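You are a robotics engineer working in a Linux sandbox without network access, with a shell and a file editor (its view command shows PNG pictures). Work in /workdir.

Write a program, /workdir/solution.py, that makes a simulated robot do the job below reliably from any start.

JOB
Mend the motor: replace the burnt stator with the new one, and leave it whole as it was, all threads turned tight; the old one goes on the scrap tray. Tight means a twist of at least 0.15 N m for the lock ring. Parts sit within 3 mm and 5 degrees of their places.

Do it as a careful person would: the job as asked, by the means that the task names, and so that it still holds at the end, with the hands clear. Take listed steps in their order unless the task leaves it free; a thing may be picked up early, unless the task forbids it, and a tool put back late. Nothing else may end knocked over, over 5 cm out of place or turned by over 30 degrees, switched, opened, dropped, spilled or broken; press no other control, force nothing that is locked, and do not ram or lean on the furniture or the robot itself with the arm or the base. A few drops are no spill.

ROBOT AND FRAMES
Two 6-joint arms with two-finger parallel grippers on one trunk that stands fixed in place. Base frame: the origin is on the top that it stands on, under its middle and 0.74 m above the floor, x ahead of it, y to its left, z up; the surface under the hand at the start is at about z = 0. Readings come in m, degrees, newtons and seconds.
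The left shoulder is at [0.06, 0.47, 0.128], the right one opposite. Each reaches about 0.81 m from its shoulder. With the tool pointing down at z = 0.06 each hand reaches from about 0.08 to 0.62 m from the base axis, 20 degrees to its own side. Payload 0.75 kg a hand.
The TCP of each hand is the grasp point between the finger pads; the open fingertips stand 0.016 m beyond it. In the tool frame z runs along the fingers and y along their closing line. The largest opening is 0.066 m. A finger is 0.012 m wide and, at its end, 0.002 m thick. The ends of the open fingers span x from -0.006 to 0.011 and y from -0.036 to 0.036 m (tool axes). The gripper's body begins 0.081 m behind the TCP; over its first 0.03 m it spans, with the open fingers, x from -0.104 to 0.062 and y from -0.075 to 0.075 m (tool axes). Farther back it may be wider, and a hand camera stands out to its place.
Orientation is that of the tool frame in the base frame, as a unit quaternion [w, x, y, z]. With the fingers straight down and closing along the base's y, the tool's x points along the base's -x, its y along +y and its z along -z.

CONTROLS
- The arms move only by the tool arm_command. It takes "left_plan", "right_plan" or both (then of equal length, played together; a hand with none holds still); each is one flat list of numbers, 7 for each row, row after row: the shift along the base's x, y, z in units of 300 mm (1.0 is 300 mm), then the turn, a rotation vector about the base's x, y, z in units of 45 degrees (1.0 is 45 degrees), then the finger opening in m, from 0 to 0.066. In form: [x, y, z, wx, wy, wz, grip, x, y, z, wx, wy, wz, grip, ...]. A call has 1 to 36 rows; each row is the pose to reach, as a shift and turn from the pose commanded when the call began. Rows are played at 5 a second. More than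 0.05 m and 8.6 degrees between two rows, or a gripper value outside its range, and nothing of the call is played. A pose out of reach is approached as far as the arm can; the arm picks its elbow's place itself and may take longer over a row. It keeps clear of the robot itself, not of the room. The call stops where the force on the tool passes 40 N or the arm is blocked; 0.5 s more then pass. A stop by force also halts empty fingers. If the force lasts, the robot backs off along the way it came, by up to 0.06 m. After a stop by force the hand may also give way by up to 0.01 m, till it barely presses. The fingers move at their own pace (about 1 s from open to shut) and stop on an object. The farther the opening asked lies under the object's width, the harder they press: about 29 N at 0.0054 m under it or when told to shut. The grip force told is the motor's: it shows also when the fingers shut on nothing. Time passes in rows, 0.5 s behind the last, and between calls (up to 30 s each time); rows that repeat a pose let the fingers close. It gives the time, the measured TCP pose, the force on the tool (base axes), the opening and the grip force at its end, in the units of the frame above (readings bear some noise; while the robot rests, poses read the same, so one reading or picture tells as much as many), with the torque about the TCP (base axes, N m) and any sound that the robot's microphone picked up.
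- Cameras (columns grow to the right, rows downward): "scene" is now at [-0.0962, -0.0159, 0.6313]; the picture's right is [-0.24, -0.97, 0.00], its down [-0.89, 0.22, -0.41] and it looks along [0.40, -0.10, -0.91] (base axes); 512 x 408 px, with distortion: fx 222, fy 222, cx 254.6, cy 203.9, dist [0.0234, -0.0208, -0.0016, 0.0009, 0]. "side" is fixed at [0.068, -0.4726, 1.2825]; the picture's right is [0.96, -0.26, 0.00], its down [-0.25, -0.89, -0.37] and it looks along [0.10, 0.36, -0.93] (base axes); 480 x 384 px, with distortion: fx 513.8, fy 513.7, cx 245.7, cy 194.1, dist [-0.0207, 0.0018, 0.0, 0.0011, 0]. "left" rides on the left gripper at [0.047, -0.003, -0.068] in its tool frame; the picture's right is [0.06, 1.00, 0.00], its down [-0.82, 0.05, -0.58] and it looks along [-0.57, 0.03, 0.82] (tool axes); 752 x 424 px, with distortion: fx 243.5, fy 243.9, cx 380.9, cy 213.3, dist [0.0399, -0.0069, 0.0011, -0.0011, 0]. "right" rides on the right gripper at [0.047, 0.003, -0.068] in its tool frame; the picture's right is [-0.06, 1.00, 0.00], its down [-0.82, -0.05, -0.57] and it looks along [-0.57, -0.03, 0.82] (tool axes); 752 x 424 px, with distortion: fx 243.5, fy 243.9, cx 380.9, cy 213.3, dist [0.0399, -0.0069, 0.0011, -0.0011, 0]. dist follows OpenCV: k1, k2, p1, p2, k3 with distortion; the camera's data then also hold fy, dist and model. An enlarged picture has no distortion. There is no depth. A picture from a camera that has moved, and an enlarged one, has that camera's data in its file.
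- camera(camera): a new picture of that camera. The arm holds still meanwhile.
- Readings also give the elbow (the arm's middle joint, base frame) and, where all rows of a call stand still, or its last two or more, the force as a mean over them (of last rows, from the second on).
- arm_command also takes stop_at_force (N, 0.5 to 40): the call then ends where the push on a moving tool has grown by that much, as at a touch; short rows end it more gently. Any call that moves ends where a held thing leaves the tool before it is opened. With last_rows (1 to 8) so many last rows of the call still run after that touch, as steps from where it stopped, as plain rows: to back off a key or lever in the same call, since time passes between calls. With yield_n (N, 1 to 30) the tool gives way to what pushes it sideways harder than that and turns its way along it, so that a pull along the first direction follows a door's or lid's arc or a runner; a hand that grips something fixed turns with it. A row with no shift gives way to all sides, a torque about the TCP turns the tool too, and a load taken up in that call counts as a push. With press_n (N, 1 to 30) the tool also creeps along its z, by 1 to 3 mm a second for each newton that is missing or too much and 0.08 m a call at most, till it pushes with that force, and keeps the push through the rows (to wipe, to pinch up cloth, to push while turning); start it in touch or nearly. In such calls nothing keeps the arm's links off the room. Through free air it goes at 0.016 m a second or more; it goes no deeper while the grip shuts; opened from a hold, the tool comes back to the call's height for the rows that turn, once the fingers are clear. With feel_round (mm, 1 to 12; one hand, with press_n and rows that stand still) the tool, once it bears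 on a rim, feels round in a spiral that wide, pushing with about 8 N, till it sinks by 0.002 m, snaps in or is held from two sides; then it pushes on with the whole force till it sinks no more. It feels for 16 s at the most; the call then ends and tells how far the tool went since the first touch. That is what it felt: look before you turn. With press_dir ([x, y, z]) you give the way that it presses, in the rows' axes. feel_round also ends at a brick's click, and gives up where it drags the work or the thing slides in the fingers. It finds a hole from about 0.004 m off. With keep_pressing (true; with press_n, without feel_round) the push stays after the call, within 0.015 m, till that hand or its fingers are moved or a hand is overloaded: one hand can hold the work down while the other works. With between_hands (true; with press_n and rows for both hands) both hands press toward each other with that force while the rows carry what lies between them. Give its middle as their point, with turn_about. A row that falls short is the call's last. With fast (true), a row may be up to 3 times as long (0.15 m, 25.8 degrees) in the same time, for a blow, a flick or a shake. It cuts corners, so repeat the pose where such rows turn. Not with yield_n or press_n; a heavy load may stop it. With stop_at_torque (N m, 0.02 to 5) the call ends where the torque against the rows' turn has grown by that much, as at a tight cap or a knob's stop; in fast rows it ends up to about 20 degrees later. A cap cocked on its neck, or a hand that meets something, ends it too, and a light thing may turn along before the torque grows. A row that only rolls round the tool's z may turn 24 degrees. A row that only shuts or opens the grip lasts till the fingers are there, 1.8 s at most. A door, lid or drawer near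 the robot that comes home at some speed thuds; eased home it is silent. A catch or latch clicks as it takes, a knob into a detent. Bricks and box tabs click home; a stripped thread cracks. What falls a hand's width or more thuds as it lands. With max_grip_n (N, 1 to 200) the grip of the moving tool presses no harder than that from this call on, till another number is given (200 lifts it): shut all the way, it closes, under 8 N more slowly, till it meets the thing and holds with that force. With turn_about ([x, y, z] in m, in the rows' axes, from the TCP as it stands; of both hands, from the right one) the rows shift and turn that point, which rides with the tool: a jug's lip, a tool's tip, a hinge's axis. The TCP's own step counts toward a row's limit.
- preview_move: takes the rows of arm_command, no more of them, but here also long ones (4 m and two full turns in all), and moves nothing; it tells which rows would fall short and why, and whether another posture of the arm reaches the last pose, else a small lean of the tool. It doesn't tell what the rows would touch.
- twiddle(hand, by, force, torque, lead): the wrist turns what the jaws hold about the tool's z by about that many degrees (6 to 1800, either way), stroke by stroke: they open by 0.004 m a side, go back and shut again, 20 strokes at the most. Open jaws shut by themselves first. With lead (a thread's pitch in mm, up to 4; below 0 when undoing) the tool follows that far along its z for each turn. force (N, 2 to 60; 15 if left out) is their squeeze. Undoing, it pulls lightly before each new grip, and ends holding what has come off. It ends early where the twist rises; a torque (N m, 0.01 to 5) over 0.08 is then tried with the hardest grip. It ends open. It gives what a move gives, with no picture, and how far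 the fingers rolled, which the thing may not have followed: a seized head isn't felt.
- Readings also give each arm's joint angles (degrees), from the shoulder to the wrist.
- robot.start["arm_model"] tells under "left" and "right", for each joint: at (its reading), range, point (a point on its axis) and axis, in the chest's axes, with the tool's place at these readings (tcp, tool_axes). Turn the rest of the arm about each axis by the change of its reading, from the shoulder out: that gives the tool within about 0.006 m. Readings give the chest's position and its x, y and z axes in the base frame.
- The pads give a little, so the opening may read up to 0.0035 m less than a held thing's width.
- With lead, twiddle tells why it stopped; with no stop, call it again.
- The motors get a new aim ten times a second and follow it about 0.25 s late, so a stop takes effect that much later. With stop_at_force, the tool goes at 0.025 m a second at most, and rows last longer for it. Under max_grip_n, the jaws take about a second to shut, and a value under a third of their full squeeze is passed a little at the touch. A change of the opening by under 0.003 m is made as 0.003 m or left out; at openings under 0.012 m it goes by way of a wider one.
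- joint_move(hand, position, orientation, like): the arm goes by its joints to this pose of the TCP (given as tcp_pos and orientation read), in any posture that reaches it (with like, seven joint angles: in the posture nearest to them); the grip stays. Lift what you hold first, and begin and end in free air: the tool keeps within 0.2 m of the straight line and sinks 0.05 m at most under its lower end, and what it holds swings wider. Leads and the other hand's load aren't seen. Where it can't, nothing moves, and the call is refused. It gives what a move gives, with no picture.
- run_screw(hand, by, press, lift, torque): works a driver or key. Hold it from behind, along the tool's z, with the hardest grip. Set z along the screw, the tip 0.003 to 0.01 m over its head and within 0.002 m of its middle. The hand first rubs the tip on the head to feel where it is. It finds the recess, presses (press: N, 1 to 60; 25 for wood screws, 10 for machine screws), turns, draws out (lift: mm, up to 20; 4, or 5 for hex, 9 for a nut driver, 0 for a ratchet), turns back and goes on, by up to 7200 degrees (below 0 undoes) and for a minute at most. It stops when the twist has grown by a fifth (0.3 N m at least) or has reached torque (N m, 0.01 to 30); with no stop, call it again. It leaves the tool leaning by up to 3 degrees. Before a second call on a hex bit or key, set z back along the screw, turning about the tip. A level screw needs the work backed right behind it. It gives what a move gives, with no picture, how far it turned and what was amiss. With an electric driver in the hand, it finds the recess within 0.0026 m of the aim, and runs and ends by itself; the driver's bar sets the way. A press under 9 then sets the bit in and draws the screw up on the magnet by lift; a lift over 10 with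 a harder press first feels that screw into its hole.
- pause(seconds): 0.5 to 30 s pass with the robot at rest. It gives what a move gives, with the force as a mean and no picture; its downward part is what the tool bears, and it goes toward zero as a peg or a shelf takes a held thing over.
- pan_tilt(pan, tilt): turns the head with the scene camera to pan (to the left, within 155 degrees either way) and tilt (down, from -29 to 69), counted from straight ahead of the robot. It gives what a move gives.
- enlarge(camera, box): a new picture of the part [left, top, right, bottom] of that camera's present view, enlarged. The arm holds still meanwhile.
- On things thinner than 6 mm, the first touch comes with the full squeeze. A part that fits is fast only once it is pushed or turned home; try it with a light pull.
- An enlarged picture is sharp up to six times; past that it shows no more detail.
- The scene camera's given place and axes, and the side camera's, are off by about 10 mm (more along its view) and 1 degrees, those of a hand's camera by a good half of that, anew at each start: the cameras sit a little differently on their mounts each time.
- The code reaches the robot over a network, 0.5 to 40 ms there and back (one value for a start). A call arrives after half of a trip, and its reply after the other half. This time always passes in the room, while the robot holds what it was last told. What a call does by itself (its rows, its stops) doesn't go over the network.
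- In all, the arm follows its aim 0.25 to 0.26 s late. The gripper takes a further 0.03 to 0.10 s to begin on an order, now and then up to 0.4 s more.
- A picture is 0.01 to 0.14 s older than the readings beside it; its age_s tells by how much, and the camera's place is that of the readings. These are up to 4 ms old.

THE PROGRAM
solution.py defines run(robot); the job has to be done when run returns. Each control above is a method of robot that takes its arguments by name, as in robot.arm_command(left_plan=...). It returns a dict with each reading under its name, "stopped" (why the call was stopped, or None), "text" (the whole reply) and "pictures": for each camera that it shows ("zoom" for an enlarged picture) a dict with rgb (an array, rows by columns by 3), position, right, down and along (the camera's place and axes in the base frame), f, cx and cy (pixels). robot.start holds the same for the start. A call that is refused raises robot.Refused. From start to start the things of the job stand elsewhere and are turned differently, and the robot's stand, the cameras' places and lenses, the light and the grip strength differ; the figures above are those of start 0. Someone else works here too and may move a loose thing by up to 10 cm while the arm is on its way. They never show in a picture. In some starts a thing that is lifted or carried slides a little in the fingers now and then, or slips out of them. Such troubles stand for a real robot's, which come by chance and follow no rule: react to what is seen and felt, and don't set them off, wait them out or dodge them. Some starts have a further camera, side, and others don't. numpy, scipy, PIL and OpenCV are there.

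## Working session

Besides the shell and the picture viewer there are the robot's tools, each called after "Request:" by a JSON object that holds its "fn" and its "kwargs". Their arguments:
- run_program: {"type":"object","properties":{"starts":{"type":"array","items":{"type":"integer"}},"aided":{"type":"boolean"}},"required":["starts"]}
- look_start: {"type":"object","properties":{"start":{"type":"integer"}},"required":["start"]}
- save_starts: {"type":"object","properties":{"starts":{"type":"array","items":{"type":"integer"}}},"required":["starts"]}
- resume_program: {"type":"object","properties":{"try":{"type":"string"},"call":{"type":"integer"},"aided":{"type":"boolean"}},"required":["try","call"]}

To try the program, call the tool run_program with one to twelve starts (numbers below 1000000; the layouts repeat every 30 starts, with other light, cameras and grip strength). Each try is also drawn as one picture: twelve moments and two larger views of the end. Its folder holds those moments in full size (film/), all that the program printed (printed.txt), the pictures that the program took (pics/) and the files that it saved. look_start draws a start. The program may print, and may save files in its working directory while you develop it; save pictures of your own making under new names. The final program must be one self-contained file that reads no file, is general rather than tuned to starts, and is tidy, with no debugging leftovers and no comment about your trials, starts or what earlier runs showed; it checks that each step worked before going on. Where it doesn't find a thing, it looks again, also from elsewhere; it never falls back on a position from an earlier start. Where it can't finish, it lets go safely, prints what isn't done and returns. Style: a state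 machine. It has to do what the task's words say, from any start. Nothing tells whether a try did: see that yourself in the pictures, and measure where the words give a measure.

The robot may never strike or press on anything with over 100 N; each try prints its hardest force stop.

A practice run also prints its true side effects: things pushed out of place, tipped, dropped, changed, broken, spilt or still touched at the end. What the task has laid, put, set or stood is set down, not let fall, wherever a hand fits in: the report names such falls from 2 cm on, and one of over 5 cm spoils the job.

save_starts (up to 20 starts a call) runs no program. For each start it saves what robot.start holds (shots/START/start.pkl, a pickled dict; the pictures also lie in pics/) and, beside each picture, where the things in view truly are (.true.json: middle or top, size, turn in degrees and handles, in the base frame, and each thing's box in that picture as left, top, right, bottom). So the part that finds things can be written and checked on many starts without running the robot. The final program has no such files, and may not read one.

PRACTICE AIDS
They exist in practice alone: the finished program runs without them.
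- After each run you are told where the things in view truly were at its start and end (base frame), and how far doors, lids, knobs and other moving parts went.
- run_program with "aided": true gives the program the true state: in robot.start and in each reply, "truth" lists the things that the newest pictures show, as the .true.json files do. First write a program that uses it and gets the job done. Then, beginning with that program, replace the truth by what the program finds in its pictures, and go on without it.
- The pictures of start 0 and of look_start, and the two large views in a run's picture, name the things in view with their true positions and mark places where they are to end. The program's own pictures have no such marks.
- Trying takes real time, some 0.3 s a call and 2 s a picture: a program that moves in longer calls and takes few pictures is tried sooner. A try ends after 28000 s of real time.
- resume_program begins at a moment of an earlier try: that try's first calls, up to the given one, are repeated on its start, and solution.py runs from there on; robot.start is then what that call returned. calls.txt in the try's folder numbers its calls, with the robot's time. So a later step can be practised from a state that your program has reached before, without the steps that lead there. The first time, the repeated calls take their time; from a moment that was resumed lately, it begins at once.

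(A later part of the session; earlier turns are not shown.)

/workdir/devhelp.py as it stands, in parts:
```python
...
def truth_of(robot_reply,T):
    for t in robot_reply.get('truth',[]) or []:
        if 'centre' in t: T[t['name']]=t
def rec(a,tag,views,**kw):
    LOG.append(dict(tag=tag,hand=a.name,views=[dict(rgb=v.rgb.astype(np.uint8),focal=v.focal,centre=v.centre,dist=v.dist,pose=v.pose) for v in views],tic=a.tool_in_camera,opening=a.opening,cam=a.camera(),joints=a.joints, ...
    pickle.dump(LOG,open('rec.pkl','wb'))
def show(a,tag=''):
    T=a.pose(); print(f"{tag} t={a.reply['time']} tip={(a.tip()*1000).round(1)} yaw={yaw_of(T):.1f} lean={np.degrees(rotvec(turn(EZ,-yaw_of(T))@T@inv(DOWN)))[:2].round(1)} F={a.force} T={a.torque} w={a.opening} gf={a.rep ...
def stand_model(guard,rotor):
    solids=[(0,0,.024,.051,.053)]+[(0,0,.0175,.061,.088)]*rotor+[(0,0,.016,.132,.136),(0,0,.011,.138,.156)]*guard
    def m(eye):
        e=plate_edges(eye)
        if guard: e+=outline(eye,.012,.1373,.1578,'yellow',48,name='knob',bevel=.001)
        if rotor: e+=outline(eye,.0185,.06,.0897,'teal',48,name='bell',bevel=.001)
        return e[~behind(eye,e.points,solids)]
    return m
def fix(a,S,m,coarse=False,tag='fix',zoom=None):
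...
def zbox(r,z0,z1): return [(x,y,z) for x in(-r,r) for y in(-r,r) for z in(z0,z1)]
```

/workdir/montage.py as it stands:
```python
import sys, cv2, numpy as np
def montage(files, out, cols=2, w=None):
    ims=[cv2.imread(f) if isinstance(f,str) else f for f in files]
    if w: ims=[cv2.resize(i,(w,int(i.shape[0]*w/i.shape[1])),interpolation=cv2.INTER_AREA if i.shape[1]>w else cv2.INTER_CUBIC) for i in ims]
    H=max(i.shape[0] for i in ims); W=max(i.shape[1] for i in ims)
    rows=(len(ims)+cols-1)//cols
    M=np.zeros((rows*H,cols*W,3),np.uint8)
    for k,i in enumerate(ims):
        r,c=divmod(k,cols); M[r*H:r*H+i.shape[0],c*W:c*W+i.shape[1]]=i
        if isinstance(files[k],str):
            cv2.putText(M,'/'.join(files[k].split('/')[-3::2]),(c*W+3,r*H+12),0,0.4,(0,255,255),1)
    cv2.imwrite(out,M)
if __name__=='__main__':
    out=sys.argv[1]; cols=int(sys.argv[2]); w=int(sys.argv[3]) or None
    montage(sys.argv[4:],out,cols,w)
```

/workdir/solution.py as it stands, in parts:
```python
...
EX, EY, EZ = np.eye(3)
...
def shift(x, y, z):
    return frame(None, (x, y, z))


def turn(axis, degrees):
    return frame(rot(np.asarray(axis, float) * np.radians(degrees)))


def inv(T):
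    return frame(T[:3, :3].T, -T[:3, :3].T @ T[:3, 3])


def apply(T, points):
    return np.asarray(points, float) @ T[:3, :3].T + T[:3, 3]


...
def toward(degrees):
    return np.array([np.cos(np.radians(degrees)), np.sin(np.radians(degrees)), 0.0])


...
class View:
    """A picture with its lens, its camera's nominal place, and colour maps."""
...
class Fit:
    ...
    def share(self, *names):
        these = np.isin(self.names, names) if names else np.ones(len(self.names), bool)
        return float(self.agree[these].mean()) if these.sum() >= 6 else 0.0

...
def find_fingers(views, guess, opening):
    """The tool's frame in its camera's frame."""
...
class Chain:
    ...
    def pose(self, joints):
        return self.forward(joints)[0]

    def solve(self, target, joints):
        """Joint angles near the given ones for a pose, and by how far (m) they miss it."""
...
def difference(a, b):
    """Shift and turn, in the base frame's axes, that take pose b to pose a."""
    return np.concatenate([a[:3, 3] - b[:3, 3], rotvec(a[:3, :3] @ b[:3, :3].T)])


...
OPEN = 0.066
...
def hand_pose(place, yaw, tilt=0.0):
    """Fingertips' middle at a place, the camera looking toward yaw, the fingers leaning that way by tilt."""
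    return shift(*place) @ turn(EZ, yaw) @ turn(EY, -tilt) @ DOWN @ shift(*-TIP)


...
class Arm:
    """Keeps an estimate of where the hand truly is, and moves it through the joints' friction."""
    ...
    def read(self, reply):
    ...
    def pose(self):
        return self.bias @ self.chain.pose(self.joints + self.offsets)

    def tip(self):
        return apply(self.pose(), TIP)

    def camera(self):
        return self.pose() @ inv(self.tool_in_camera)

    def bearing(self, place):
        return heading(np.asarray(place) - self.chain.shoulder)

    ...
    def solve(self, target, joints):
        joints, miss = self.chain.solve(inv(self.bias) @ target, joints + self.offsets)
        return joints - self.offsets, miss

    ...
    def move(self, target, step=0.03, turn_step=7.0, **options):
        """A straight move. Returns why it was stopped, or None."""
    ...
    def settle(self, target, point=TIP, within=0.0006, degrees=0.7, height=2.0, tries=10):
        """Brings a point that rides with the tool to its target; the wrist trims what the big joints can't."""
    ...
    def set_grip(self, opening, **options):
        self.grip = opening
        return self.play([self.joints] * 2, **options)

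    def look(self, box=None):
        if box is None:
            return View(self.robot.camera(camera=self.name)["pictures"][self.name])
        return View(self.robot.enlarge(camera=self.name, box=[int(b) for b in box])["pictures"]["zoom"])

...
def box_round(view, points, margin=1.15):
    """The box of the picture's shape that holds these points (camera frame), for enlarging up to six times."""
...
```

Request:
{"fn": "run_program", "kwargs": {"starts": [19], "aided": true}}

```text
start 19: the program crashed; ended at 41 s after 55 calls; force stops 0; side effects: km guard is still touched; picture: runs/007_start19/film.png
truly, at the start (base frame, m): thrust stand middle [0.227, -0.067, 0.043], turned -73.0 degrees; new stator middle [0.285, 0.229, 0.012], turned -95.0 degrees; lock ring middle [0.227, -0.067, 0.08], turned -73.0 degrees; propeller rotor middle [0.227, -0.067, 0.087], turned -73.0 degrees; wire guard middle [0.227, -0.067, 0.085], turned -73.0 degrees; burnt stator middle [0.227, -0.067, 0.069], turned -73.0 degrees; scrap tray top [0.293, -0.324, 0.004], turned -94.0 degrees; motor leaflet middle [0.503, -0.083, 0.133], turned -96.0 degrees; spares tray middle [0.285, 0.229, 0.007], turned -95.0 degrees; scrap tray middle [0.293, -0.324, 0.014], turned -94.0 degrees
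truly, at the end (base frame, m): thrust stand middle [0.227, -0.067, 0.043], turned -73.0 degrees; new stator middle [0.285, 0.229, 0.012], turned -95.0 degrees; lock ring middle [0.227, -0.067, 0.08], turned -73.0 degrees; propeller rotor middle [0.227, -0.067, 0.087], turned -73.0 degrees; wire guard middle [0.152, -0.12, 0.212], turned -65.0 degrees; burnt stator middle [0.227, -0.067, 0.069], turned -73.0 degrees; scrap tray top [0.293, -0.324, 0.004], turned -94.0 degrees; spares tray middle [0.285, 0.229, 0.007], turned -95.0 degrees; scrap tray middle [0.293, -0.324, 0.014], turned -94.0 degrees; motor leaflet middle [0.503, -0.083, 0.133], turned -96.0 degrees
] yaw=61.8 lean=[0.  0.3] F=[-1.9 -2.3 -5.6] T=[ 0.08 -0.06 -0.07] w=0.0232 gf=33.1 
lift t=30.5 tip=[227.6 -67.1 159.6] yaw=62.0 lean=[-0.2  0.3] F=[-1.1 -2.7 -5.7] T=[ 0.12  0.04 -0.1 ] w=0.0232 gf=33.0 
lifted share 0.62 doubt 0.22 corr [ 0.   0.4 -0.4] [-0.09  0.04 -0.01]
lift t=32.0 tip=[227.4 -65.6 187.6] yaw=62.4 lean=[-0.   0.3] F=[-0.1 -0.7 -6.6] T=[ 0.05 -0.09 -0.06] w=0.0232 gf=32.9 
lift t=33.5 tip=[227.1 -64.3 236.3] yaw=62.2 lean=[ 0.4 -0.7] F=[-2.5 -8.3 -7. ] T=[ 0.11 -0.01  0.06] w=0.0232 gf=32.9 
lift t=34.7 tip=[227.3 -65.3 263. ] yaw=62.0 lean=[ 0.3 -0.6] F=[-3.7 -8.1 -7.8] T=[0.04 0.02 0.1 ] w=0.0232 gf=33.0 
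lifted share 0.58 doubt 0.38 corr [-0.4 -0.  -1. ] [ 0.17 -0.06 -0.09]
 t=36.1 tip=[ 152.  -121.4  266.8] yaw=70.0 lean=[-0.1 -1.3] F=[1.1 5.5 1.4] T=[ 0.06 -0.08  0.  ] w=0.0232 gf=33.2 
down 0.16 t=36.9 tip=[ 151.6 -122.2  265.9] yaw=70.0 lean=[-0.1 -1. ] F=[1.2 7.9 1.7] T=[ 0.   -0.07  0.  ] w=0.0232 gf=33.1 
down 0.14 t=37.6 tip=[ 151.5 -122.4  265.8] yaw=69.9 lean=[-0.1 -1. ] F=[2.4 8.1 1.5] T=[-0.07 -0.04  0.04] w=0.0232 gf=32.9 
down 0.134 t=38.3 tip=[ 151.3 -122.6  264.4] yaw=69.9 lean=[-0.1 -1. ] F=[2.6 8.4 2.2] T=[-0.07 -0.05 -0.02] w=0.0232 gf=32.5 
down 0.13 t=39.1 tip=[ 151.3 -122.8  264.4] yaw=69.9 lean=[-0.1 -1. ] F=[2.3 7.6 3. ] T=[-0.1  -0.06  0.07] w=0.0232 gf=32.7 
down 0.126 t=39.8 tip=[ 151.3 -122.8  264.4] yaw=69.9 lean=[-0.1 -1. ] F=[2.  8.3 2.1] T=[-0.01 -0.09  0.03] w=0.0232 gf=33.3 
Traceback (most recent call last):
  File "solution.py", line 676, in run
    a.move(hand_pose(p+z*EZ,yaw+20),.01); show(a,f'down {z}')
    ~~~~~~^^^^^^^^^^^^^^^^^^^^^^^^^^^^^^
  File "solution.py", line 556, in move
    if self.play(way[first:first + size], **options)["stopped"]:
       ~~~~~~~~~^^^^^^^^^^^^^^^^^^^^^^^^^^^^^^^^^^^^
  File "solution.py", line 547, in play
    self.read(self.robot.arm_command(**{self.name + "_plan": [float(x) for x in rows]}, **options))
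              ~~~~~~~~~~~~~~~~~~~~~~^^^^^^^^^^^^^^^^^^^^^^^^^^^^^^^^^^^^^^^^^^^^^^^^^^^^^^^^^^^^^^
Refused: row 1 steps farther than a row can; nothing moved
```

```bash
cd /workdir; R=$(ls -d runs/* | tail -1); cat $R/printed.txt | tr -s ' ' | head -28; ls $R/pics/*.png | xargs -n1 basename | tr '\n' ' '
```

```text
fingers 0.9880952380952381
fix share 0.85 doubt 0.61 corr [ 3. -7.2 -0. ] [-1.34 1.49 3.73]
 t=6.7 tip=[226.8 -71.6 173.4] yaw=62.5 lean=[0.1 0.3] F=[-3. -7. -2.7] T=[-0.02 0.05 0.09] w=0.0661 gf=0.0 
False
 t=13.9 tip=[230.4 -67. 174.7] yaw=61.8 lean=[-0.4 0.1] F=[0.9 2.7 0.3] T=[-0.06 -0.01 -0.09] w=0.0661 gf=0.1 
fix share 0.88 doubt 0.29 corr [ 0. 0.3 -0.5] [0.09 0.11 0.05]
 t=16.8 tip=[228. -64.7 141.1] yaw=62.0 lean=[-0. -0.3] F=[0.6 1.1 3. ] T=[-0.02 0.03 0.07] w=0.0661 gf=0.1 
True
 t=19.7 tip=[226.7 -67.4 138.1] yaw=62.0 lean=[-0.2 0.3] F=[-0.1 -1.5 -2.8] T=[-0.06 0.05 -0.08] w=0.0661 gf=0.1 
fix share 0.83 doubt 0.13 corr [ 0. -0.2 0.2] [-0.06 -0.02 0.02]
grip t=28.8 tip=[226. -68.2 138.9] yaw=61.7 lean=[-0. 0.3] F=[-0.1 0.6 0.4] T=[-0.07 -0.08 -0.01] w=0.0232 gf=33.1 heard: pop
gripped share 0.83 doubt 0.28 corr [ 0.1 -0.3 0.3] [ 0.14 0.05 -0. ]
lift t=29.6 tip=[226.2 -67.9 147.6] yaw=61.8 lean=[0. 0.3] F=[-1.9 -2.3 -5.6] T=[ 0.08 -0.06 -0.07] w=0.0232 gf=33.1 
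lift t=30.5 tip=[227.6 -67.1 159.6] yaw=62.0 lean=[-0.2 0.3] F=[-1.1 -2.7 -5.7] T=[ 0.12 0.04 -0.1 ] w=0.0232 gf=33.0 
lifted share 0.62 doubt 0.22 corr [ 0. 0.4 -0.4] [-0.09 0.04 -0.01]
lift t=32.0 tip=[227.4 -65.6 187.6] yaw=62.4 lean=[-0. 0.3] F=[-0.1 -0.7 -6.6] T=[ 0.05 -0.09 -0.06] w=0.0232 gf=32.9 
lift t=33.5 tip=[227.1 -64.3 236.3] yaw=62.2 lean=[ 0.4 -0.7] F=[-2.5 -8.3 -7. ] T=[ 0.11 -0.01 0.06] w=0.0232 gf=32.9 
lift t=34.7 tip=[227.3 -65.3 263. ] yaw=62.0 lean=[ 0.3 -0.6] F=[-3.7 -8.1 -7.8] T=[0.04 0.02 0.1 ] w=0.0232 gf=33.0 
lifted share 0.58 doubt 0.38 corr [-0.4 -0. -1. ] [ 0.17 -0.06 -0.09]
 t=36.1 tip=[ 152. -121.4 266.8] yaw=70.0 lean=[-0.1 -1.3] F=[1.1 5.5 1.4] T=[ 0.06 -0.08 0. ] w=0.0232 gf=33.2 
down 0.16 t=36.9 tip=[ 151.6 -122.2 265.9] yaw=70.0 lean=[-0.1 -1. ] F=[1.2 7.9 1.7] T=[ 0. -0.07 0. ] w=0.0232 gf=33.1 
down 0.14 t=37.6 tip=[ 151.5 -122.4 265.8] yaw=69.9 lean=[-0.1 -1. ] F=[2.4 8.1 1.5] T=[-0.07 -0.04 0.04] w=0.0232 gf=32.9 
down 0.134 t=38.3 tip=[ 151.3 -122.6 264.4] yaw=69.9 lean=[-0.1 -1. ] F=[2.6 8.4 2.2] T=[-0.07 -0.05 -0.02] w=0.0232 gf=32.5 
down 0.13 t=39.1 tip=[ 151.3 -122.8 264.4] yaw=69.9 lean=[-0.1 -1. ] F=[2.3 7.6 3. ] T=[-0.1 -0.06 0.07] w=0.0232 gf=32.7 
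down 0.126 t=39.8 tip=[ 151.3 -122.8 264.4] yaw=69.9 lean=[-0.1 -1. ] F=[2. 8.3 2.1] T=[-0.01 -0.09 0.03] w=0.0232 gf=33.3 
Traceback (most recent call last):
000_left.png 000_right.png 000_scene.png 000_side.png 003_right.png 004_zoom.png 005_right.png 019_right.png 028_right.png 029_zoom.png 043_right.png 046_right.png 047_zoom.png 052_right.png 053_zoom.png 
```

```bash
cd /workdir; R=$(ls -d runs/* | tail -1); tail -12 $R/calls.txt; cat > e.py <<'EOF'
def run(robot):
    a=Arm(robot,'right') if 'arm_model' in robot.start and 'right' in robot.start.get('pictures',{}) else None
    print(robot.start.keys(), robot.start['text'])
    r=robot.preview_move(right_plan=[-.1,-.1,0,0,0,0,0, -.2,-.2,0,0,0,0,0,-.3,-.3,0,0,0,0,0]); print(r['text'])
    r=robot.arm_command(right_plan=[-.1,-.1,0,0,0,0,0, -.2,-.2,0,0,0,0,0,-.3,-.3,0,0,0,0,0]); print(r['text'])
EOF
cat src/*.py devhelp.py e.py > solution.py; python3 montage.py v/a.png 2 0 $R/pics/0{29_zoom,43_right,47_zoom,52_right}.png $R/film/11*
```

```text
43 32.0 s arm_command
44 33.5 s arm_command
45 34.7 s arm_command
46 34.7 s camera
47 34.7 s enlarge
48 36.1 s arm_command
49 36.9 s arm_command
50 37.6 s arm_command
51 38.3 s arm_command
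52 39.1 s arm_command
53 39.8 s arm_command
54 40.6 s arm_command
```

Request:
{"fn": "resume_program", "kwargs": {"try": "007_start19", "call": 50, "aided": true}}

```text
start 19: the program ran to its end; ended at 38 s after 2 calls; force stops 0; side effects: km guard is still touched; picture: runs/008_start19/film.png
truly, at the start (base frame, m): thrust stand middle [0.227, -0.067, 0.043], turned -73.0 degrees; new stator middle [0.285, 0.229, 0.012], turned -95.0 degrees; lock ring middle [0.227, -0.067, 0.08], turned -73.0 degrees; propeller rotor middle [0.227, -0.067, 0.087], turned -73.0 degrees; wire guard middle [0.227, -0.067, 0.085], turned -73.0 degrees; burnt stator middle [0.227, -0.067, 0.069], turned -73.0 degrees; scrap tray top [0.293, -0.324, 0.004], turned -94.0 degrees; motor leaflet middle [0.503, -0.083, 0.133], turned -96.0 degrees; spares tray middle [0.285, 0.229, 0.007], turned -95.0 degrees; scrap tray middle [0.293, -0.324, 0.014], turned -94.0 degrees
truly, at the end (base frame, m): thrust stand middle [0.227, -0.067, 0.043], turned -73.0 degrees; new stator middle [0.285, 0.229, 0.012], turned -95.0 degrees; lock ring middle [0.227, -0.067, 0.08], turned -73.0 degrees; propeller rotor middle [0.227, -0.067, 0.087], turned -73.0 degrees; wire guard middle [0.153, -0.12, 0.213], turned -65.0 degrees; scrap tray top [0.293, -0.324, 0.004], turned -94.0 degrees; spares tray middle [0.285, 0.229, 0.007], turned -95.0 degrees; scrap tray middle [0.293, -0.324, 0.014], turned -94.0 degrees; motor leaflet middle [0.503, -0.083, 0.133], turned -96.0 degrees
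ft_elbow', 'right_tcp_pos', 'right_orientation', 'right_ft_force', 'right_torque', 'right_grip_width', 'right_grip_force', 'right_joint angles', 'right_elbow', 'right hand out of reach, approached as far as the arm can', "right joints allow a turn about the tool's z of", 'chest position', 'chest axes', 'head pan, tilt', 'truth', 'pictures', 'arm_model']) time: 37.6
left_tcp_pos: [0.2489, 0.3054, 0.2528]
left_orientation: [0.001, -0.002, 1.0, -0.004]
left_ft_force: [0.9, -1.1, 0.6]
left_torque: [-0.03, 0.0, 0.05]
left_grip_width: 0.0661
left_grip_force: 0.0
left_joint angles: [40.8, -20.7, 0.0, 106.3, 0.3, 93.9, 41.0]
left_elbow: [0.0221, 0.5031, 0.43]
right_tcp_pos: [0.1489, -0.1128, 0.2836]
right_orientation: [0.024, -0.545, 0.838, 0.01]
right_ft_force: [2.0, 7.1, 1.9]
right_torque: [-0.08, -0.03, 0.04]
right_grip_width: 0.0232
right_grip_force: 33.0
right_joint angles: [76.7, 0.8, 0.0, 78.4, -1.2, 98.1, 10.4]
right_elbow: [0.075, -0.408, 0.427]
right hand out of reach, approached as far as the arm can: row 1 (row 1: the arm would meet the robot's body; short by 0.01 m and 1.0 degrees)
right joints allow a turn about the tool's z of: [160.0, -180.0]
chest position: [0.0001, 0.0001, 0.1282]
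chest axes: [[1.0, 0.0, 0.0], [0.0, 1.0, 0.0], [0.0, 0.0, 1.0]]
head pan, tilt: [-6.7, 62.3]
right hand would fall short: row 1, 2, 3 (row 1: the arm would meet the robot's body; short by 0.042 m and 0.0 degrees; no clear posture reaches the last pose from here; it does with the tool turned by [-11.0, 28.0, 2.0] degrees about the base axes)
time: 38.3
left_tcp_pos: [0.2488, 0.3054, 0.2528]
left_orientation: [0.001, -0.002, 1.0, -0.004]
left_ft_force: [1.0, -0.9, -0.2]
left_torque: [0.03, 0.0, 0.06]
left_grip_width: 0.0661
left_grip_force: 0.1
left_joint angles: [40.8, -20.7, 0.0, 106.3, 0.3, 94.0, 41.0]
left_elbow: [0.0221, 0.5031, 0.43]
right_tcp_pos: [0.1488, -0.1129, 0.2836]
right_orientation: [0.024, -0.545, 0.838, 0.01]
right_ft_force: [2.9, 7.6, 2.1]
right_torque: [-0.04, -0.05, 0.01]
right_grip_width: 0.0232
right_grip_force: 33.1
right_joint angles: [76.7, 0.8, 0.0, 78.4, -1.2, 98.1, 10.4]
right_elbow: [0.075, -0.408, 0.427]
right hand out of reach, approached as far as the arm can: row 1 (row 1: the arm would meet the robot's body; short by 0.044 m and 0.0 degrees)
right joints allow a turn about the tool's z of: [160.0, -180.0]
chest position: [0.0001, 0.0001, 0.1282]
chest axes: [[1.0, 0.0, 0.0], [0.0, 1.0, 0.0], [0.0, 0.0, 1.0]]
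head pan, tilt: [-6.7, 62.3]
```

View /workdir/v/a.png

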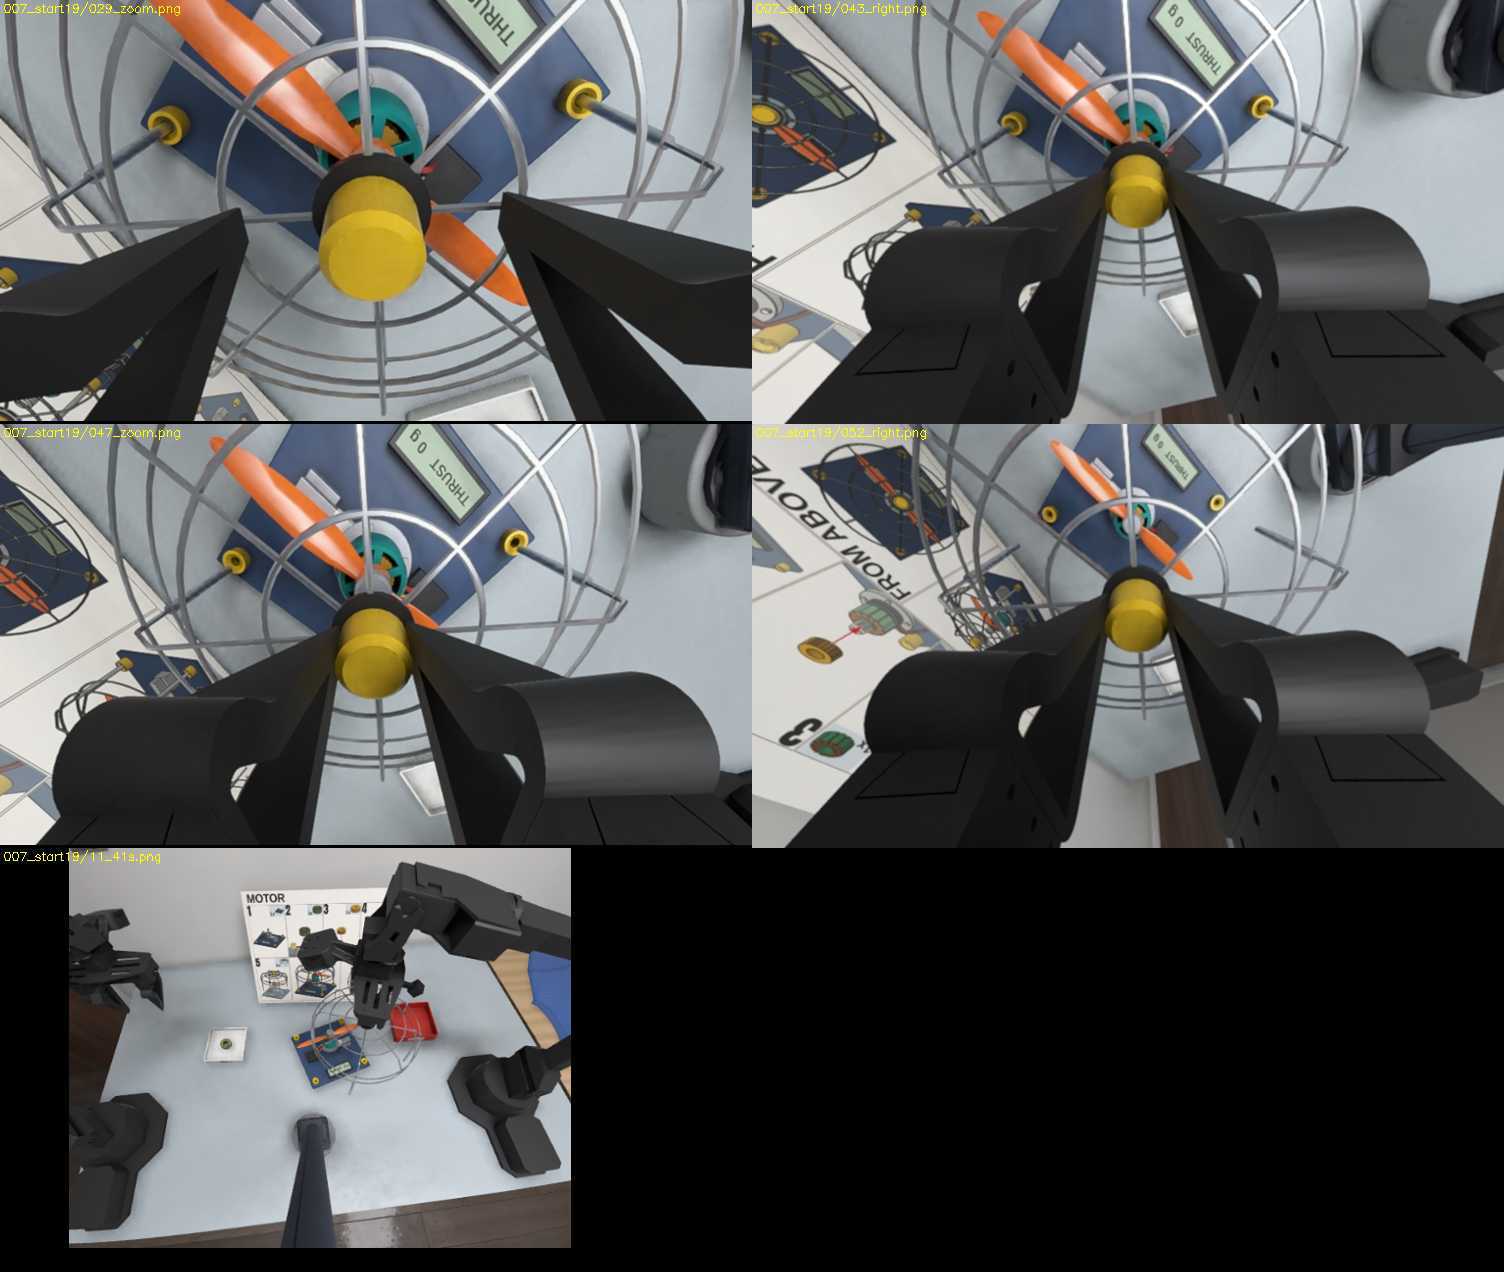

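```bash
cd /workdir; cat > e.py <<'EOF'
import re
def run(robot):
    a=Arm(robot,'right'); l=Arm(robot,'left')
    l.move(hand_pose((.25,.4,.23),0)); a.read(l.reply)
    a.move(hand_pose((.3,-.25,.2),45))
    def row(T):
        d=difference(T,a.pose()); return [float(x) for x in np.r_[d[:3]/.3,np.degrees(d[3:])/45,.066]]
    first=True
    for z,tilt in ((.08,0),(.26,0),(.08,25)):
      for dyaw in (-90,-45,0,45,90):
        out=[]
        for ang in (-90,-60,-30,0,15):
            rows=[]; rs=np.arange(.26,.05,-.01)
            for r in rs:
                p=r*toward(ang)+z*EZ; rows+=row(hand_pose(p,a.bearing(p)+dyaw,tilt))
            t=robot.preview_move(right_plan=rows)['text']
            m=re.search(r'row (\d+): (.{0,60})',t)
            out.append('ok' if not m else f"{rs[int(m.group(1))-1]:.2f}{'B' if 'body' in m.group(2) else '('+m.group(2)[:22]+')'}")
        print(z,tilt,dyaw,out)
EOF
cat src/*.py devhelp.py e.py > solution.py
```

```text
(no output)
```

Request:
{"fn": "run_program", "kwargs": {"starts": [19], "aided": true}}

```text
start 19: the program ran to its end; ended at 6 s after 77 calls; force stops 0; side effects: none; picture: runs/009_start19/film.png
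truly, at the start (base frame, m): thrust stand middle [0.227, -0.067, 0.043], turned -73.0 degrees; new stator middle [0.285, 0.229, 0.012], turned -95.0 degrees; lock ring middle [0.227, -0.067, 0.08], turned -73.0 degrees; propeller rotor middle [0.227, -0.067, 0.087], turned -73.0 degrees; wire guard middle [0.227, -0.067, 0.085], turned -73.0 degrees; burnt stator middle [0.227, -0.067, 0.069], turned -73.0 degrees; scrap tray top [0.293, -0.324, 0.004], turned -94.0 degrees; motor leaflet middle [0.503, -0.083, 0.133], turned -96.0 degrees; spares tray middle [0.285, 0.229, 0.007], turned -95.0 degrees; scrap tray middle [0.293, -0.324, 0.014], turned -94.0 degrees
truly, at the end (base frame, m): thrust stand middle [0.227, -0.067, 0.043], turned -73.0 degrees; new stator middle [0.285, 0.229, 0.012], turned -95.0 degrees; lock ring middle [0.227, -0.067, 0.08], turned -73.0 degrees; propeller rotor middle [0.227, -0.067, 0.087], turned -73.0 degrees; wire guard middle [0.227, -0.067, 0.085], turned -73.0 degrees; scrap tray top [0.293, -0.324, 0.004], turned -94.0 degrees; scrap tray middle [0.293, -0.324, 0.014], turned -94.0 degrees; motor leaflet middle [0.503, -0.083, 0.133], turned -96.0 degrees; spares tray middle [0.285, 0.229, 0.007], turned -95.0 degrees
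0.08 0 -90 ['0.26B', '0.24B', '0.17B', '0.17B', '0.18B']
0.08 0 -45 ['0.26B', '0.24B', '0.17B', '0.16B', '0.18B']
0.08 0 0 ['0.26B', '0.23B', '0.16B', '0.16B', '0.18B']
0.08 0 45 ['0.26B', '0.23B', '0.16B', '0.16B', '0.18B']
0.08 0 90 ['0.26B', '0.23B', '0.16B', '0.16B', '0.18B']
0.26 0 -90 ['0.26B', '0.24B', '0.17B', '0.26(joint 5 at its end (1 )', '0.26(joint 5 at its end (1 )']
0.26 0 -45 ['0.26B', '0.23B', '0.17B', '0.26(the arm is stretched; )', '0.26(the arm is stretched; )']
0.26 0 0 ['0.26B', '0.23B', '0.16B', '0.26(the arm is stretched; )', '0.26(the arm is stretched; )']
0.26 0 45 ['0.26B', '0.23B', '0.16B', '0.26(the arm is stretched; )', '0.26(joint 5 at its end (1 )']
0.26 0 90 ['0.26B', '0.23B', '0.16B', '0.26(joint 5 at its end (1 )', '0.26(the arm is stretched; )']
0.08 25 -90 ['0.26B', '0.26B', '0.26B', '0.26B', '0.26B']
0.08 25 -45 ['0.26B', '0.26B', '0.24B', '0.24B', '0.26B']
0.08 25 0 ['0.26B', '0.23B', '0.16B', '0.16B', '0.18B']
0.08 25 45 ['0.26B', '0.12B', '0.08B', '0.08B', '0.09B']
0.08 25 90 ['0.26B', '0.10B', '0.07B', '0.07B', '0.08B']
```

```bash
cd /workdir; cat >> devhelp.py <<'EOF'
PL=[]
_play=Arm.play
def play_logged(self,way,**o):
    b,s=self.joints.copy(),self.slack.copy(); r=_play(self,way,**o)
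    PL.append(dict(h=self.name,n=len(way),before=b,slack=s,goal=way[-1],after=self.joints.copy(),F=self.force,t=r['time']))
    pickle.dump(PL,open('play.pkl','wb'))
    for k,v in r.items():
        if 'reach' in k: print('!!',k,v)
    return r
Arm.play=play_logged
def calib(a):
    vs=[a.look(),a.look([240,90,540,259])]; f=find_fingers(vs,a.tool_in_camera,a.opening); print('fingers',f.share()); a.tool_in_camera=f.pose; rec(a,'fingers',vs)
def scene_zoom(robot,S,pts):
    v=View(robot.start['pictures']['scene'])
    robot.enlarge(camera='scene',box=[int(x) for x in box_round(v,apply(inv(v.pose)@S,pts))])
EOF
cat > e.py <<'EOF'
def run(robot):
    TR={}; truth_of(robot.start,TR); t=TR['thrust stand']; c=np.array(t['centre'])*[1,1,0]; S=shift(*c)@turn(EZ,t['yaw'])
    l,a=Arm(robot,'left'),Arm(robot,'right')
    l.move(hand_pose((.25,.3,.23),0)); a.read(l.reply)
    yaw=a.bearing(c); yaw=t['yaw']+45+90*round((yaw-t['yaw']-45)/90)
    a.move(hand_pose(c-.1*toward(yaw)+.21*EZ,yaw)); calib(a)
    m=stand_model(1,1); fix(a,S,m,True)
    T=hand_pose(c+.175*EZ,yaw); a.move(T); print(a.settle(T)); fix(a,S,m)
    T=hand_pose(c+.139*EZ,yaw); a.move(T,.01); print(a.settle(T)); fix(a,S,m,zoom=zbox(.03,.13,.16)); a.settle(T)
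    a.set_grip(0); show(a,'grip'); fix(a,S,m,tag='gripped')
    for z in (.16,.26):
        a.move(hand_pose(c+z*EZ,yaw),.01); fix(a,S,stand_model(0,1),tag='lifted',zoom=zbox(.08,0,.02))
    p=np.array([.47,-.46,0]); yaw-=17+45
    a.move(hand_pose(p+.26*EZ,yaw)); show(a)
    for z in (.16,.14,.134,.13,.126,.122,.118):
        a.move(hand_pose(p+z*EZ,yaw),.01); show(a,f'down {z}')
    rec(a,'parked',[a.look()])
    a.set_grip(OPEN); show(a,'open');rec(a,'parked_open',[a.look()]); a.move(hand_pose(p+.2*EZ,yaw)); rec(a,'parked_up',[a.look()])
    a.move(hand_pose(p+.2*EZ-.1*toward(yaw),yaw)); rec(a,'parked_back',[a.look()])
    ar=a; a=l; a.read(ar.reply)
    yaw=t['yaw']+0; yaw=t['yaw']+45
    a.move(hand_pose(c+.16*EZ-.1*toward(yaw),yaw,15)); calib(a); m=stand_model(0,1); fix(a,S,m,True)
    T=hand_pose(c+.125*EZ,yaw,15); a.move(T);  fix(a,S,m,zoom=zbox(.04,.05,.11)); print(a.settle(T))
    T=hand_pose(c+.069*EZ,yaw,15); a.move(T,.01); print(a.settle(T)); fix(a,S,m,zoom=zbox(.04,.05,.11)); a.settle(T)
    a.set_grip(0); show(a,'grip'); fix(a,S,m,tag='gripped')
    for z in (.072,.076,.08,.085,.09,.1,.11,.13):
        a.move(hand_pose(c+z*EZ,yaw,15),.005); show(a,f'lift {z}'); 
    fix(a,S,stand_model(0,0),tag='rotor up',zoom=zbox(.03,.05,.15))
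    scene_zoom(robot,S,zbox(.03,.05,.15))
    a.move(hand_pose([.25,.1,.2],0,35)); a.move(hand_pose([.25,.1,.2],-90,70))
    ar.read(a.reply); ar.move(hand_pose([.25,-.15,.13],90,50)); v=ar.look(); vs=[v,ar.look(box_round(v,apply(inv(ar.camera()),a.tip()+np.array(zbox(.04,-.04,.04)))))]; rec(ar,'under',vs)
EOF
cat src/*.py devhelp.py e.py > solution.py
```

```text
(no output)
```

Request:
{"fn": "run_program", "kwargs": {"starts": [19], "aided": true}}

```text
start 19: the program crashed; ended at 62 s after 75 calls; force stops 0; side effects: km rotor is still touched; picture: runs/010_start19/film.png
truly, at the start (base frame, m): thrust stand middle [0.227, -0.067, 0.043], turned -73.0 degrees; new stator middle [0.285, 0.229, 0.012], turned -95.0 degrees; lock ring middle [0.227, -0.067, 0.08], turned -73.0 degrees; propeller rotor middle [0.227, -0.067, 0.087], turned -73.0 degrees; wire guard middle [0.227, -0.067, 0.085], turned -73.0 degrees; burnt stator middle [0.227, -0.067, 0.069], turned -73.0 degrees; scrap tray top [0.293, -0.324, 0.004], turned -94.0 degrees; motor leaflet middle [0.503, -0.083, 0.133], turned -96.0 degrees; spares tray middle [0.285, 0.229, 0.007], turned -95.0 degrees; scrap tray middle [0.293, -0.324, 0.014], turned -94.0 degrees
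truly, at the end (base frame, m): thrust stand middle [0.226, -0.064, 0.043], turned -71.0 degrees; new stator middle [0.285, 0.229, 0.012], turned -95.0 degrees; lock ring middle [0.226, -0.064, 0.08], turned -71.0 degrees; propeller rotor middle [0.225, -0.063, 0.092], turned -69.0 degrees; wire guard middle [0.47, -0.455, 0.073], turned -135.0 degrees; scrap tray top [0.293, -0.324, 0.004], turned -94.0 degrees; scrap tray middle [0.293, -0.324, 0.014], turned -94.0 degrees; motor leaflet middle [0.524, -0.093, 0.133], turned -90.0 degrees; spares tray middle [0.285, 0.229, 0.007], turned -95.0 degrees
he robot's body; short by 0.005 m and 1.0 degrees)
lift 0.09 t=58.7 tip=[230.6 -65.7  73.4] yaw=-25.7 lean=[ -0.3 -14.8] F=[ 6.9 -8.4 -3.2] T=[-0.14 -0.08 -0.07] w=0.0372 gf=32.9 
!! left hand out of reach, approached as far as the arm can row 1 (row 1: the arm would meet the robot's body; short by 0.004 m and 0.0 degrees)
lift 0.1 t=59.5 tip=[230.6 -65.7  73.6] yaw=-25.7 lean=[ -0.3 -14.8] F=[ 6.  -8.2 -4.9] T=[-0.1  -0.03 -0.07] w=0.0372 gf=32.5 
!! left hand out of reach, approached as far as the arm can row 1 (row 1: the arm would meet the robot's body; short by 0.006 m and 0.0 degrees)
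lift 0.11 t=60.2 tip=[230.6 -65.9  73.9] yaw=-25.7 lean=[ -0.4 -14.8] F=[ 6.2 -7.  -4.5] T=[-0.1  -0.07 -0.06] w=0.0372 gf=33.6 
!! left hand out of reach, approached as far as the arm can row 2 (row 2: the arm would meet the robot's body; short by 0.003 m and 0.0 degrees)
lift 0.13 t=61.1 tip=[230.3 -65.5  75.3] yaw=-25.6 lean=[ -0.3 -14.7] F=[ 4.4 -5.  -8.6] T=[-0.22 -0.12 -0.06] w=0.0372 gf=33.2 
rotor up share 0.47 doubt 1.14 corr [-8.5  1.8  1.1] [-1.31 -3.33  0.93]
!! left hand out of reach, approached as far as the arm can row 1 (row 1: the arm would meet the robot's body; short by 0.025 m and 4.0 degrees)
Traceback (most recent call last):
  File "solution.py", line 703, in run
    a.move(hand_pose([.25,.1,.2],0,35)); a.move(hand_pose([.25,.1,.2],-90,70))
                                         ~~~~~~^^^^^^^^^^^^^^^^^^^^^^^^^^^^^^^
  File "solution.py", line 556, in move
    if self.play(way[first:first + size], **options)["stopped"]:
       ~~~~~~~~~^^^^^^^^^^^^^^^^^^^^^^^^^^^^^^^^^^^^
  File "solution.py", line 662, in play_logged
    b,s=self.joints.copy(),self.slack.copy(); r=_play(self,way,**o)
                                                ~~~~~^^^^^^^^^^^^^^
  File "solution.py", line 547, in play
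    self.read(self.robot.arm_command(**{self.name + "_plan": [float(x) for x in rows]}, **options))
              ~~~~~~~~~~~~~~~~~~~~~~^^^^^^^^^^^^^^^^^^^^^^^^^^^^^^^^^^^^^^^^^^^^^^^^^^^^^^^^^^^^^^
Refused: row 9 steps farther than a row can; nothing moved
```

```bash
cd /workdir; R=$(ls -d runs/* | tail -1); cat $R/printed.txt | tr -s ' ' | head -28;  python3 montage.py v/a.png 2 0 $(ls $R/pics/*.png | tail -6)
```

```text
fingers 0.9940476190476191
fix share 0.85 doubt 0.60 corr [ 3.4 -7.2 -0.2] [-1.29 1.48 3.82]
True
fix share 0.85 doubt 0.30 corr [-0.4 0.4 -0.1] [ 0.11 0.1 -0.03]
True
fix share 0.81 doubt 0.13 corr [ 0.1 -0.3 0.1] [-0.12 -0.05 0.02]
grip t=14.8 tip=[226.3 -67.9 138.5] yaw=62.3 lean=[-0.2 0.3] F=[-0.8 1.5 4. ] T=[-0.04 -0.06 -0.03] w=0.0232 gf=33.2 
gripped share 0.83 doubt 0.27 corr [0.2 0. 0.2] [ 0.05 0.05 -0.04]
lifted share 0.62 doubt 0.22 corr [-0. -0. -0.2] [-0.02 0.04 0.02]
lifted share 0.59 doubt 0.38 corr [-0.7 -3.3 1.7] [ 0.98 -0.18 -0.3 ]
 t=22.6 tip=[ 471. -456.6 258.5] yaw=-0.0 lean=[-0. 0.1] F=[-8.5 -0.2 -7.3] T=[ 0. -0.08 0.02] w=0.0232 gf=32.9 
down 0.16 t=25.2 tip=[ 469.9 -459.2 156.8] yaw=-0.2 lean=[-0.1 0.6] F=[5.1 0.6 0.6] T=[ 0.05 0.01 -0.06] w=0.0232 gf=33.3 
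down 0.14 t=26.1 tip=[ 469.6 -461.4 140.5] yaw=-0.1 lean=[0.1 0.2] F=[0.3 1.1 1.3] T=[-0.08 0.05 -0.03] w=0.0232 gf=32.8 
down 0.134 t=26.8 tip=[ 469.7 -461.6 133.7] yaw=-0.1 lean=[ 0.1 -0.1] F=[ 1.3 -0.7 0.7] T=[0.04 0.07 0.08] w=0.0232 gf=32.3 
down 0.13 t=27.6 tip=[ 469.9 -460.1 129.5] yaw=-0.3 lean=[ 0. -0.] F=[1.7 0.3 0.2] T=[0.05 0.06 0.07] w=0.0232 gf=32.8 
down 0.126 t=28.3 tip=[ 471.1 -460.2 126.9] yaw=-0.1 lean=[-0. -0.5] F=[ 1.9 -0.5 4.1] T=[ 0.19 0.19 -0.09] w=0.0232 gf=32.9 
down 0.122 t=29.0 tip=[ 471.5 -460.3 126.5] yaw=-0.1 lean=[-0. -0.5] F=[-1.1 -1.6 9.8] T=[-0.14 0.14 -0.18] w=0.0232 gf=33.5 
down 0.118 t=29.8 tip=[ 471.9 -460.1 126.1] yaw=0.2 lean=[ 0.2 -1. ] F=[-1.9 -1. 20.4] T=[ 0.06 0.31 -0.08] w=0.0232 gf=32.4 
open t=32.2 tip=[ 471.5 -459.9 126.6] yaw=0.2 lean=[ 0.2 -1. ] F=[-1. -0.7 -1.3] T=[-0.06 -0.02 -0.02] w=0.0657 gf=0.1 
!! left hand out of reach, approached as far as the arm can row 8 (row 8: the arm would meet the robot's body; short by 0.008 m and 1.0 degrees)
fingers 1.0
fix share 0.96 doubt 0.41 corr [-2.3 -4. 0.9] [-0.31 -2.15 -1.54]
fix share 0.80 doubt 0.14 corr [ 2. -0.2 -0.9] [ 0.17 0.17 -0.1 ]
True
True
fix share 0.81 doubt 0.12 corr [ 0.3 0.1 -0.1] [ 0.12 0.18 -0.02]
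grip t=54.4 tip=[232. -68.5 70.5] yaw=-28.5 lean=[ 0.3 -15.5] F=[ 3. -1.2 3.7] T=[-0.02 0.56 -1.04] w=0.0388 gf=33.0 
gripped share 0.66 doubt 0.19 corr [ 0. -0.3 -0.1] [-0.06 -0.08 -0.21]
```

View /workdir/v/a.png

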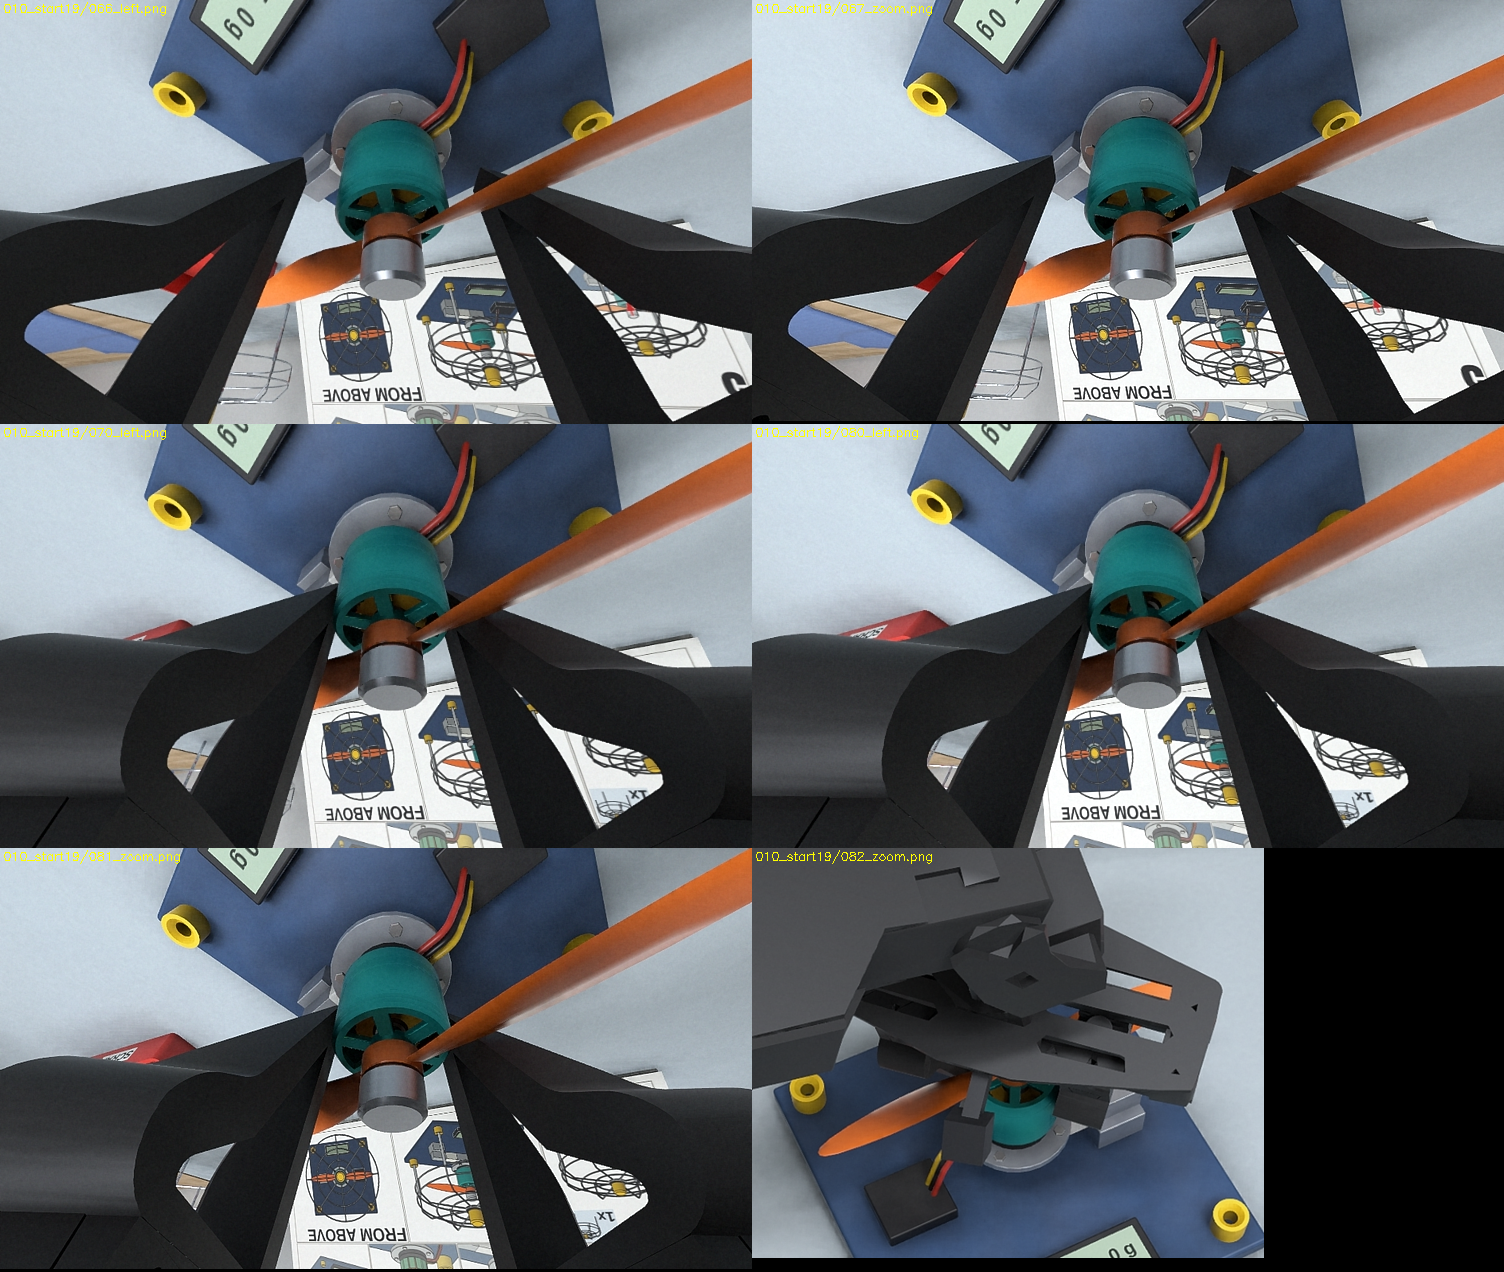

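```bash
cd /workdir; cp runs/010_start19/play.pkl play010.pkl; cat > e.py <<'EOF'
import re
def run(robot):
    a=Arm(robot,'right'); l=Arm(robot,'left')
    l.move(hand_pose((.25,.45,.23),0)); a.read(l.reply)
    a.move(hand_pose((.3,-.2,.15),55))
    def row(T):
        d=difference(T,a.pose()); return [float(x) for x in np.r_[d[:3]/.3,np.degrees(d[3:])/45,.066]]
    rng=np.random.default_rng(0); out=[]
    while len(out)<350:
        p=np.array([.3,rng.uniform(-.42,.1),rng.uniform(.0,.25)]); tilt=rng.uniform(0,25); dy=rng.uniform(-90,90)
        yaw=a.bearing([.18,p[1],0])+dy
        Ts=[hand_pose([x,p[1],p[2]],yaw,tilt) for x in np.arange(.26,.02,-.007)]
        q=a.joints; Q=[]
        for T in Ts:
            q,miss=a.solve(T,q); Q.append(q)
            if miss>1e-4 or q[2]<.35: break
        else:
            t=robot.preview_move(right_plan=sum([row(T) for T in Ts],[]))['text']
            m=re.search(r'row (\d+): (.{0,60})',t)
            out.append((np.array(Q),int(m.group(1))-1 if m else -1,m.group(2) if m else ''))
    pickle.dump(out,open('keep.pkl','wb'))
EOF
cat src/*.py devhelp.py e.py > solution.py
```

```text
(no output)
```

Request:
{"fn": "run_program", "kwargs": {"starts": [19], "aided": true}}

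```text
start 19: the program ran to its end; ended at 18 s after 352 calls; force stops 0; side effects: none; picture: runs/011_start19/film.png
truly, at the start (base frame, m): thrust stand middle [0.227, -0.067, 0.043], turned -73.0 degrees; new stator middle [0.285, 0.229, 0.012], turned -95.0 degrees; lock ring middle [0.227, -0.067, 0.08], turned -73.0 degrees; propeller rotor middle [0.227, -0.067, 0.087], turned -73.0 degrees; wire guard middle [0.227, -0.067, 0.085], turned -73.0 degrees; burnt stator middle [0.227, -0.067, 0.069], turned -73.0 degrees; scrap tray top [0.293, -0.324, 0.004], turned -94.0 degrees; motor leaflet middle [0.503, -0.083, 0.133], turned -96.0 degrees; spares tray middle [0.285, 0.229, 0.007], turned -95.0 degrees; scrap tray middle [0.293, -0.324, 0.014], turned -94.0 degrees
truly, at the end (base frame, m): thrust stand middle [0.227, -0.067, 0.043], turned -73.0 degrees; new stator middle [0.285, 0.229, 0.012], turned -95.0 degrees; lock ring middle [0.227, -0.067, 0.08], turned -73.0 degrees; propeller rotor middle [0.227, -0.067, 0.087], turned -73.0 degrees; wire guard middle [0.227, -0.067, 0.085], turned -73.0 degrees; scrap tray top [0.293, -0.324, 0.004], turned -94.0 degrees; scrap tray middle [0.293, -0.324, 0.014], turned -94.0 degrees; motor leaflet middle [0.503, -0.083, 0.133], turned -96.0 degrees; spares tray middle [0.285, 0.229, 0.007], turned -95.0 degrees
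```

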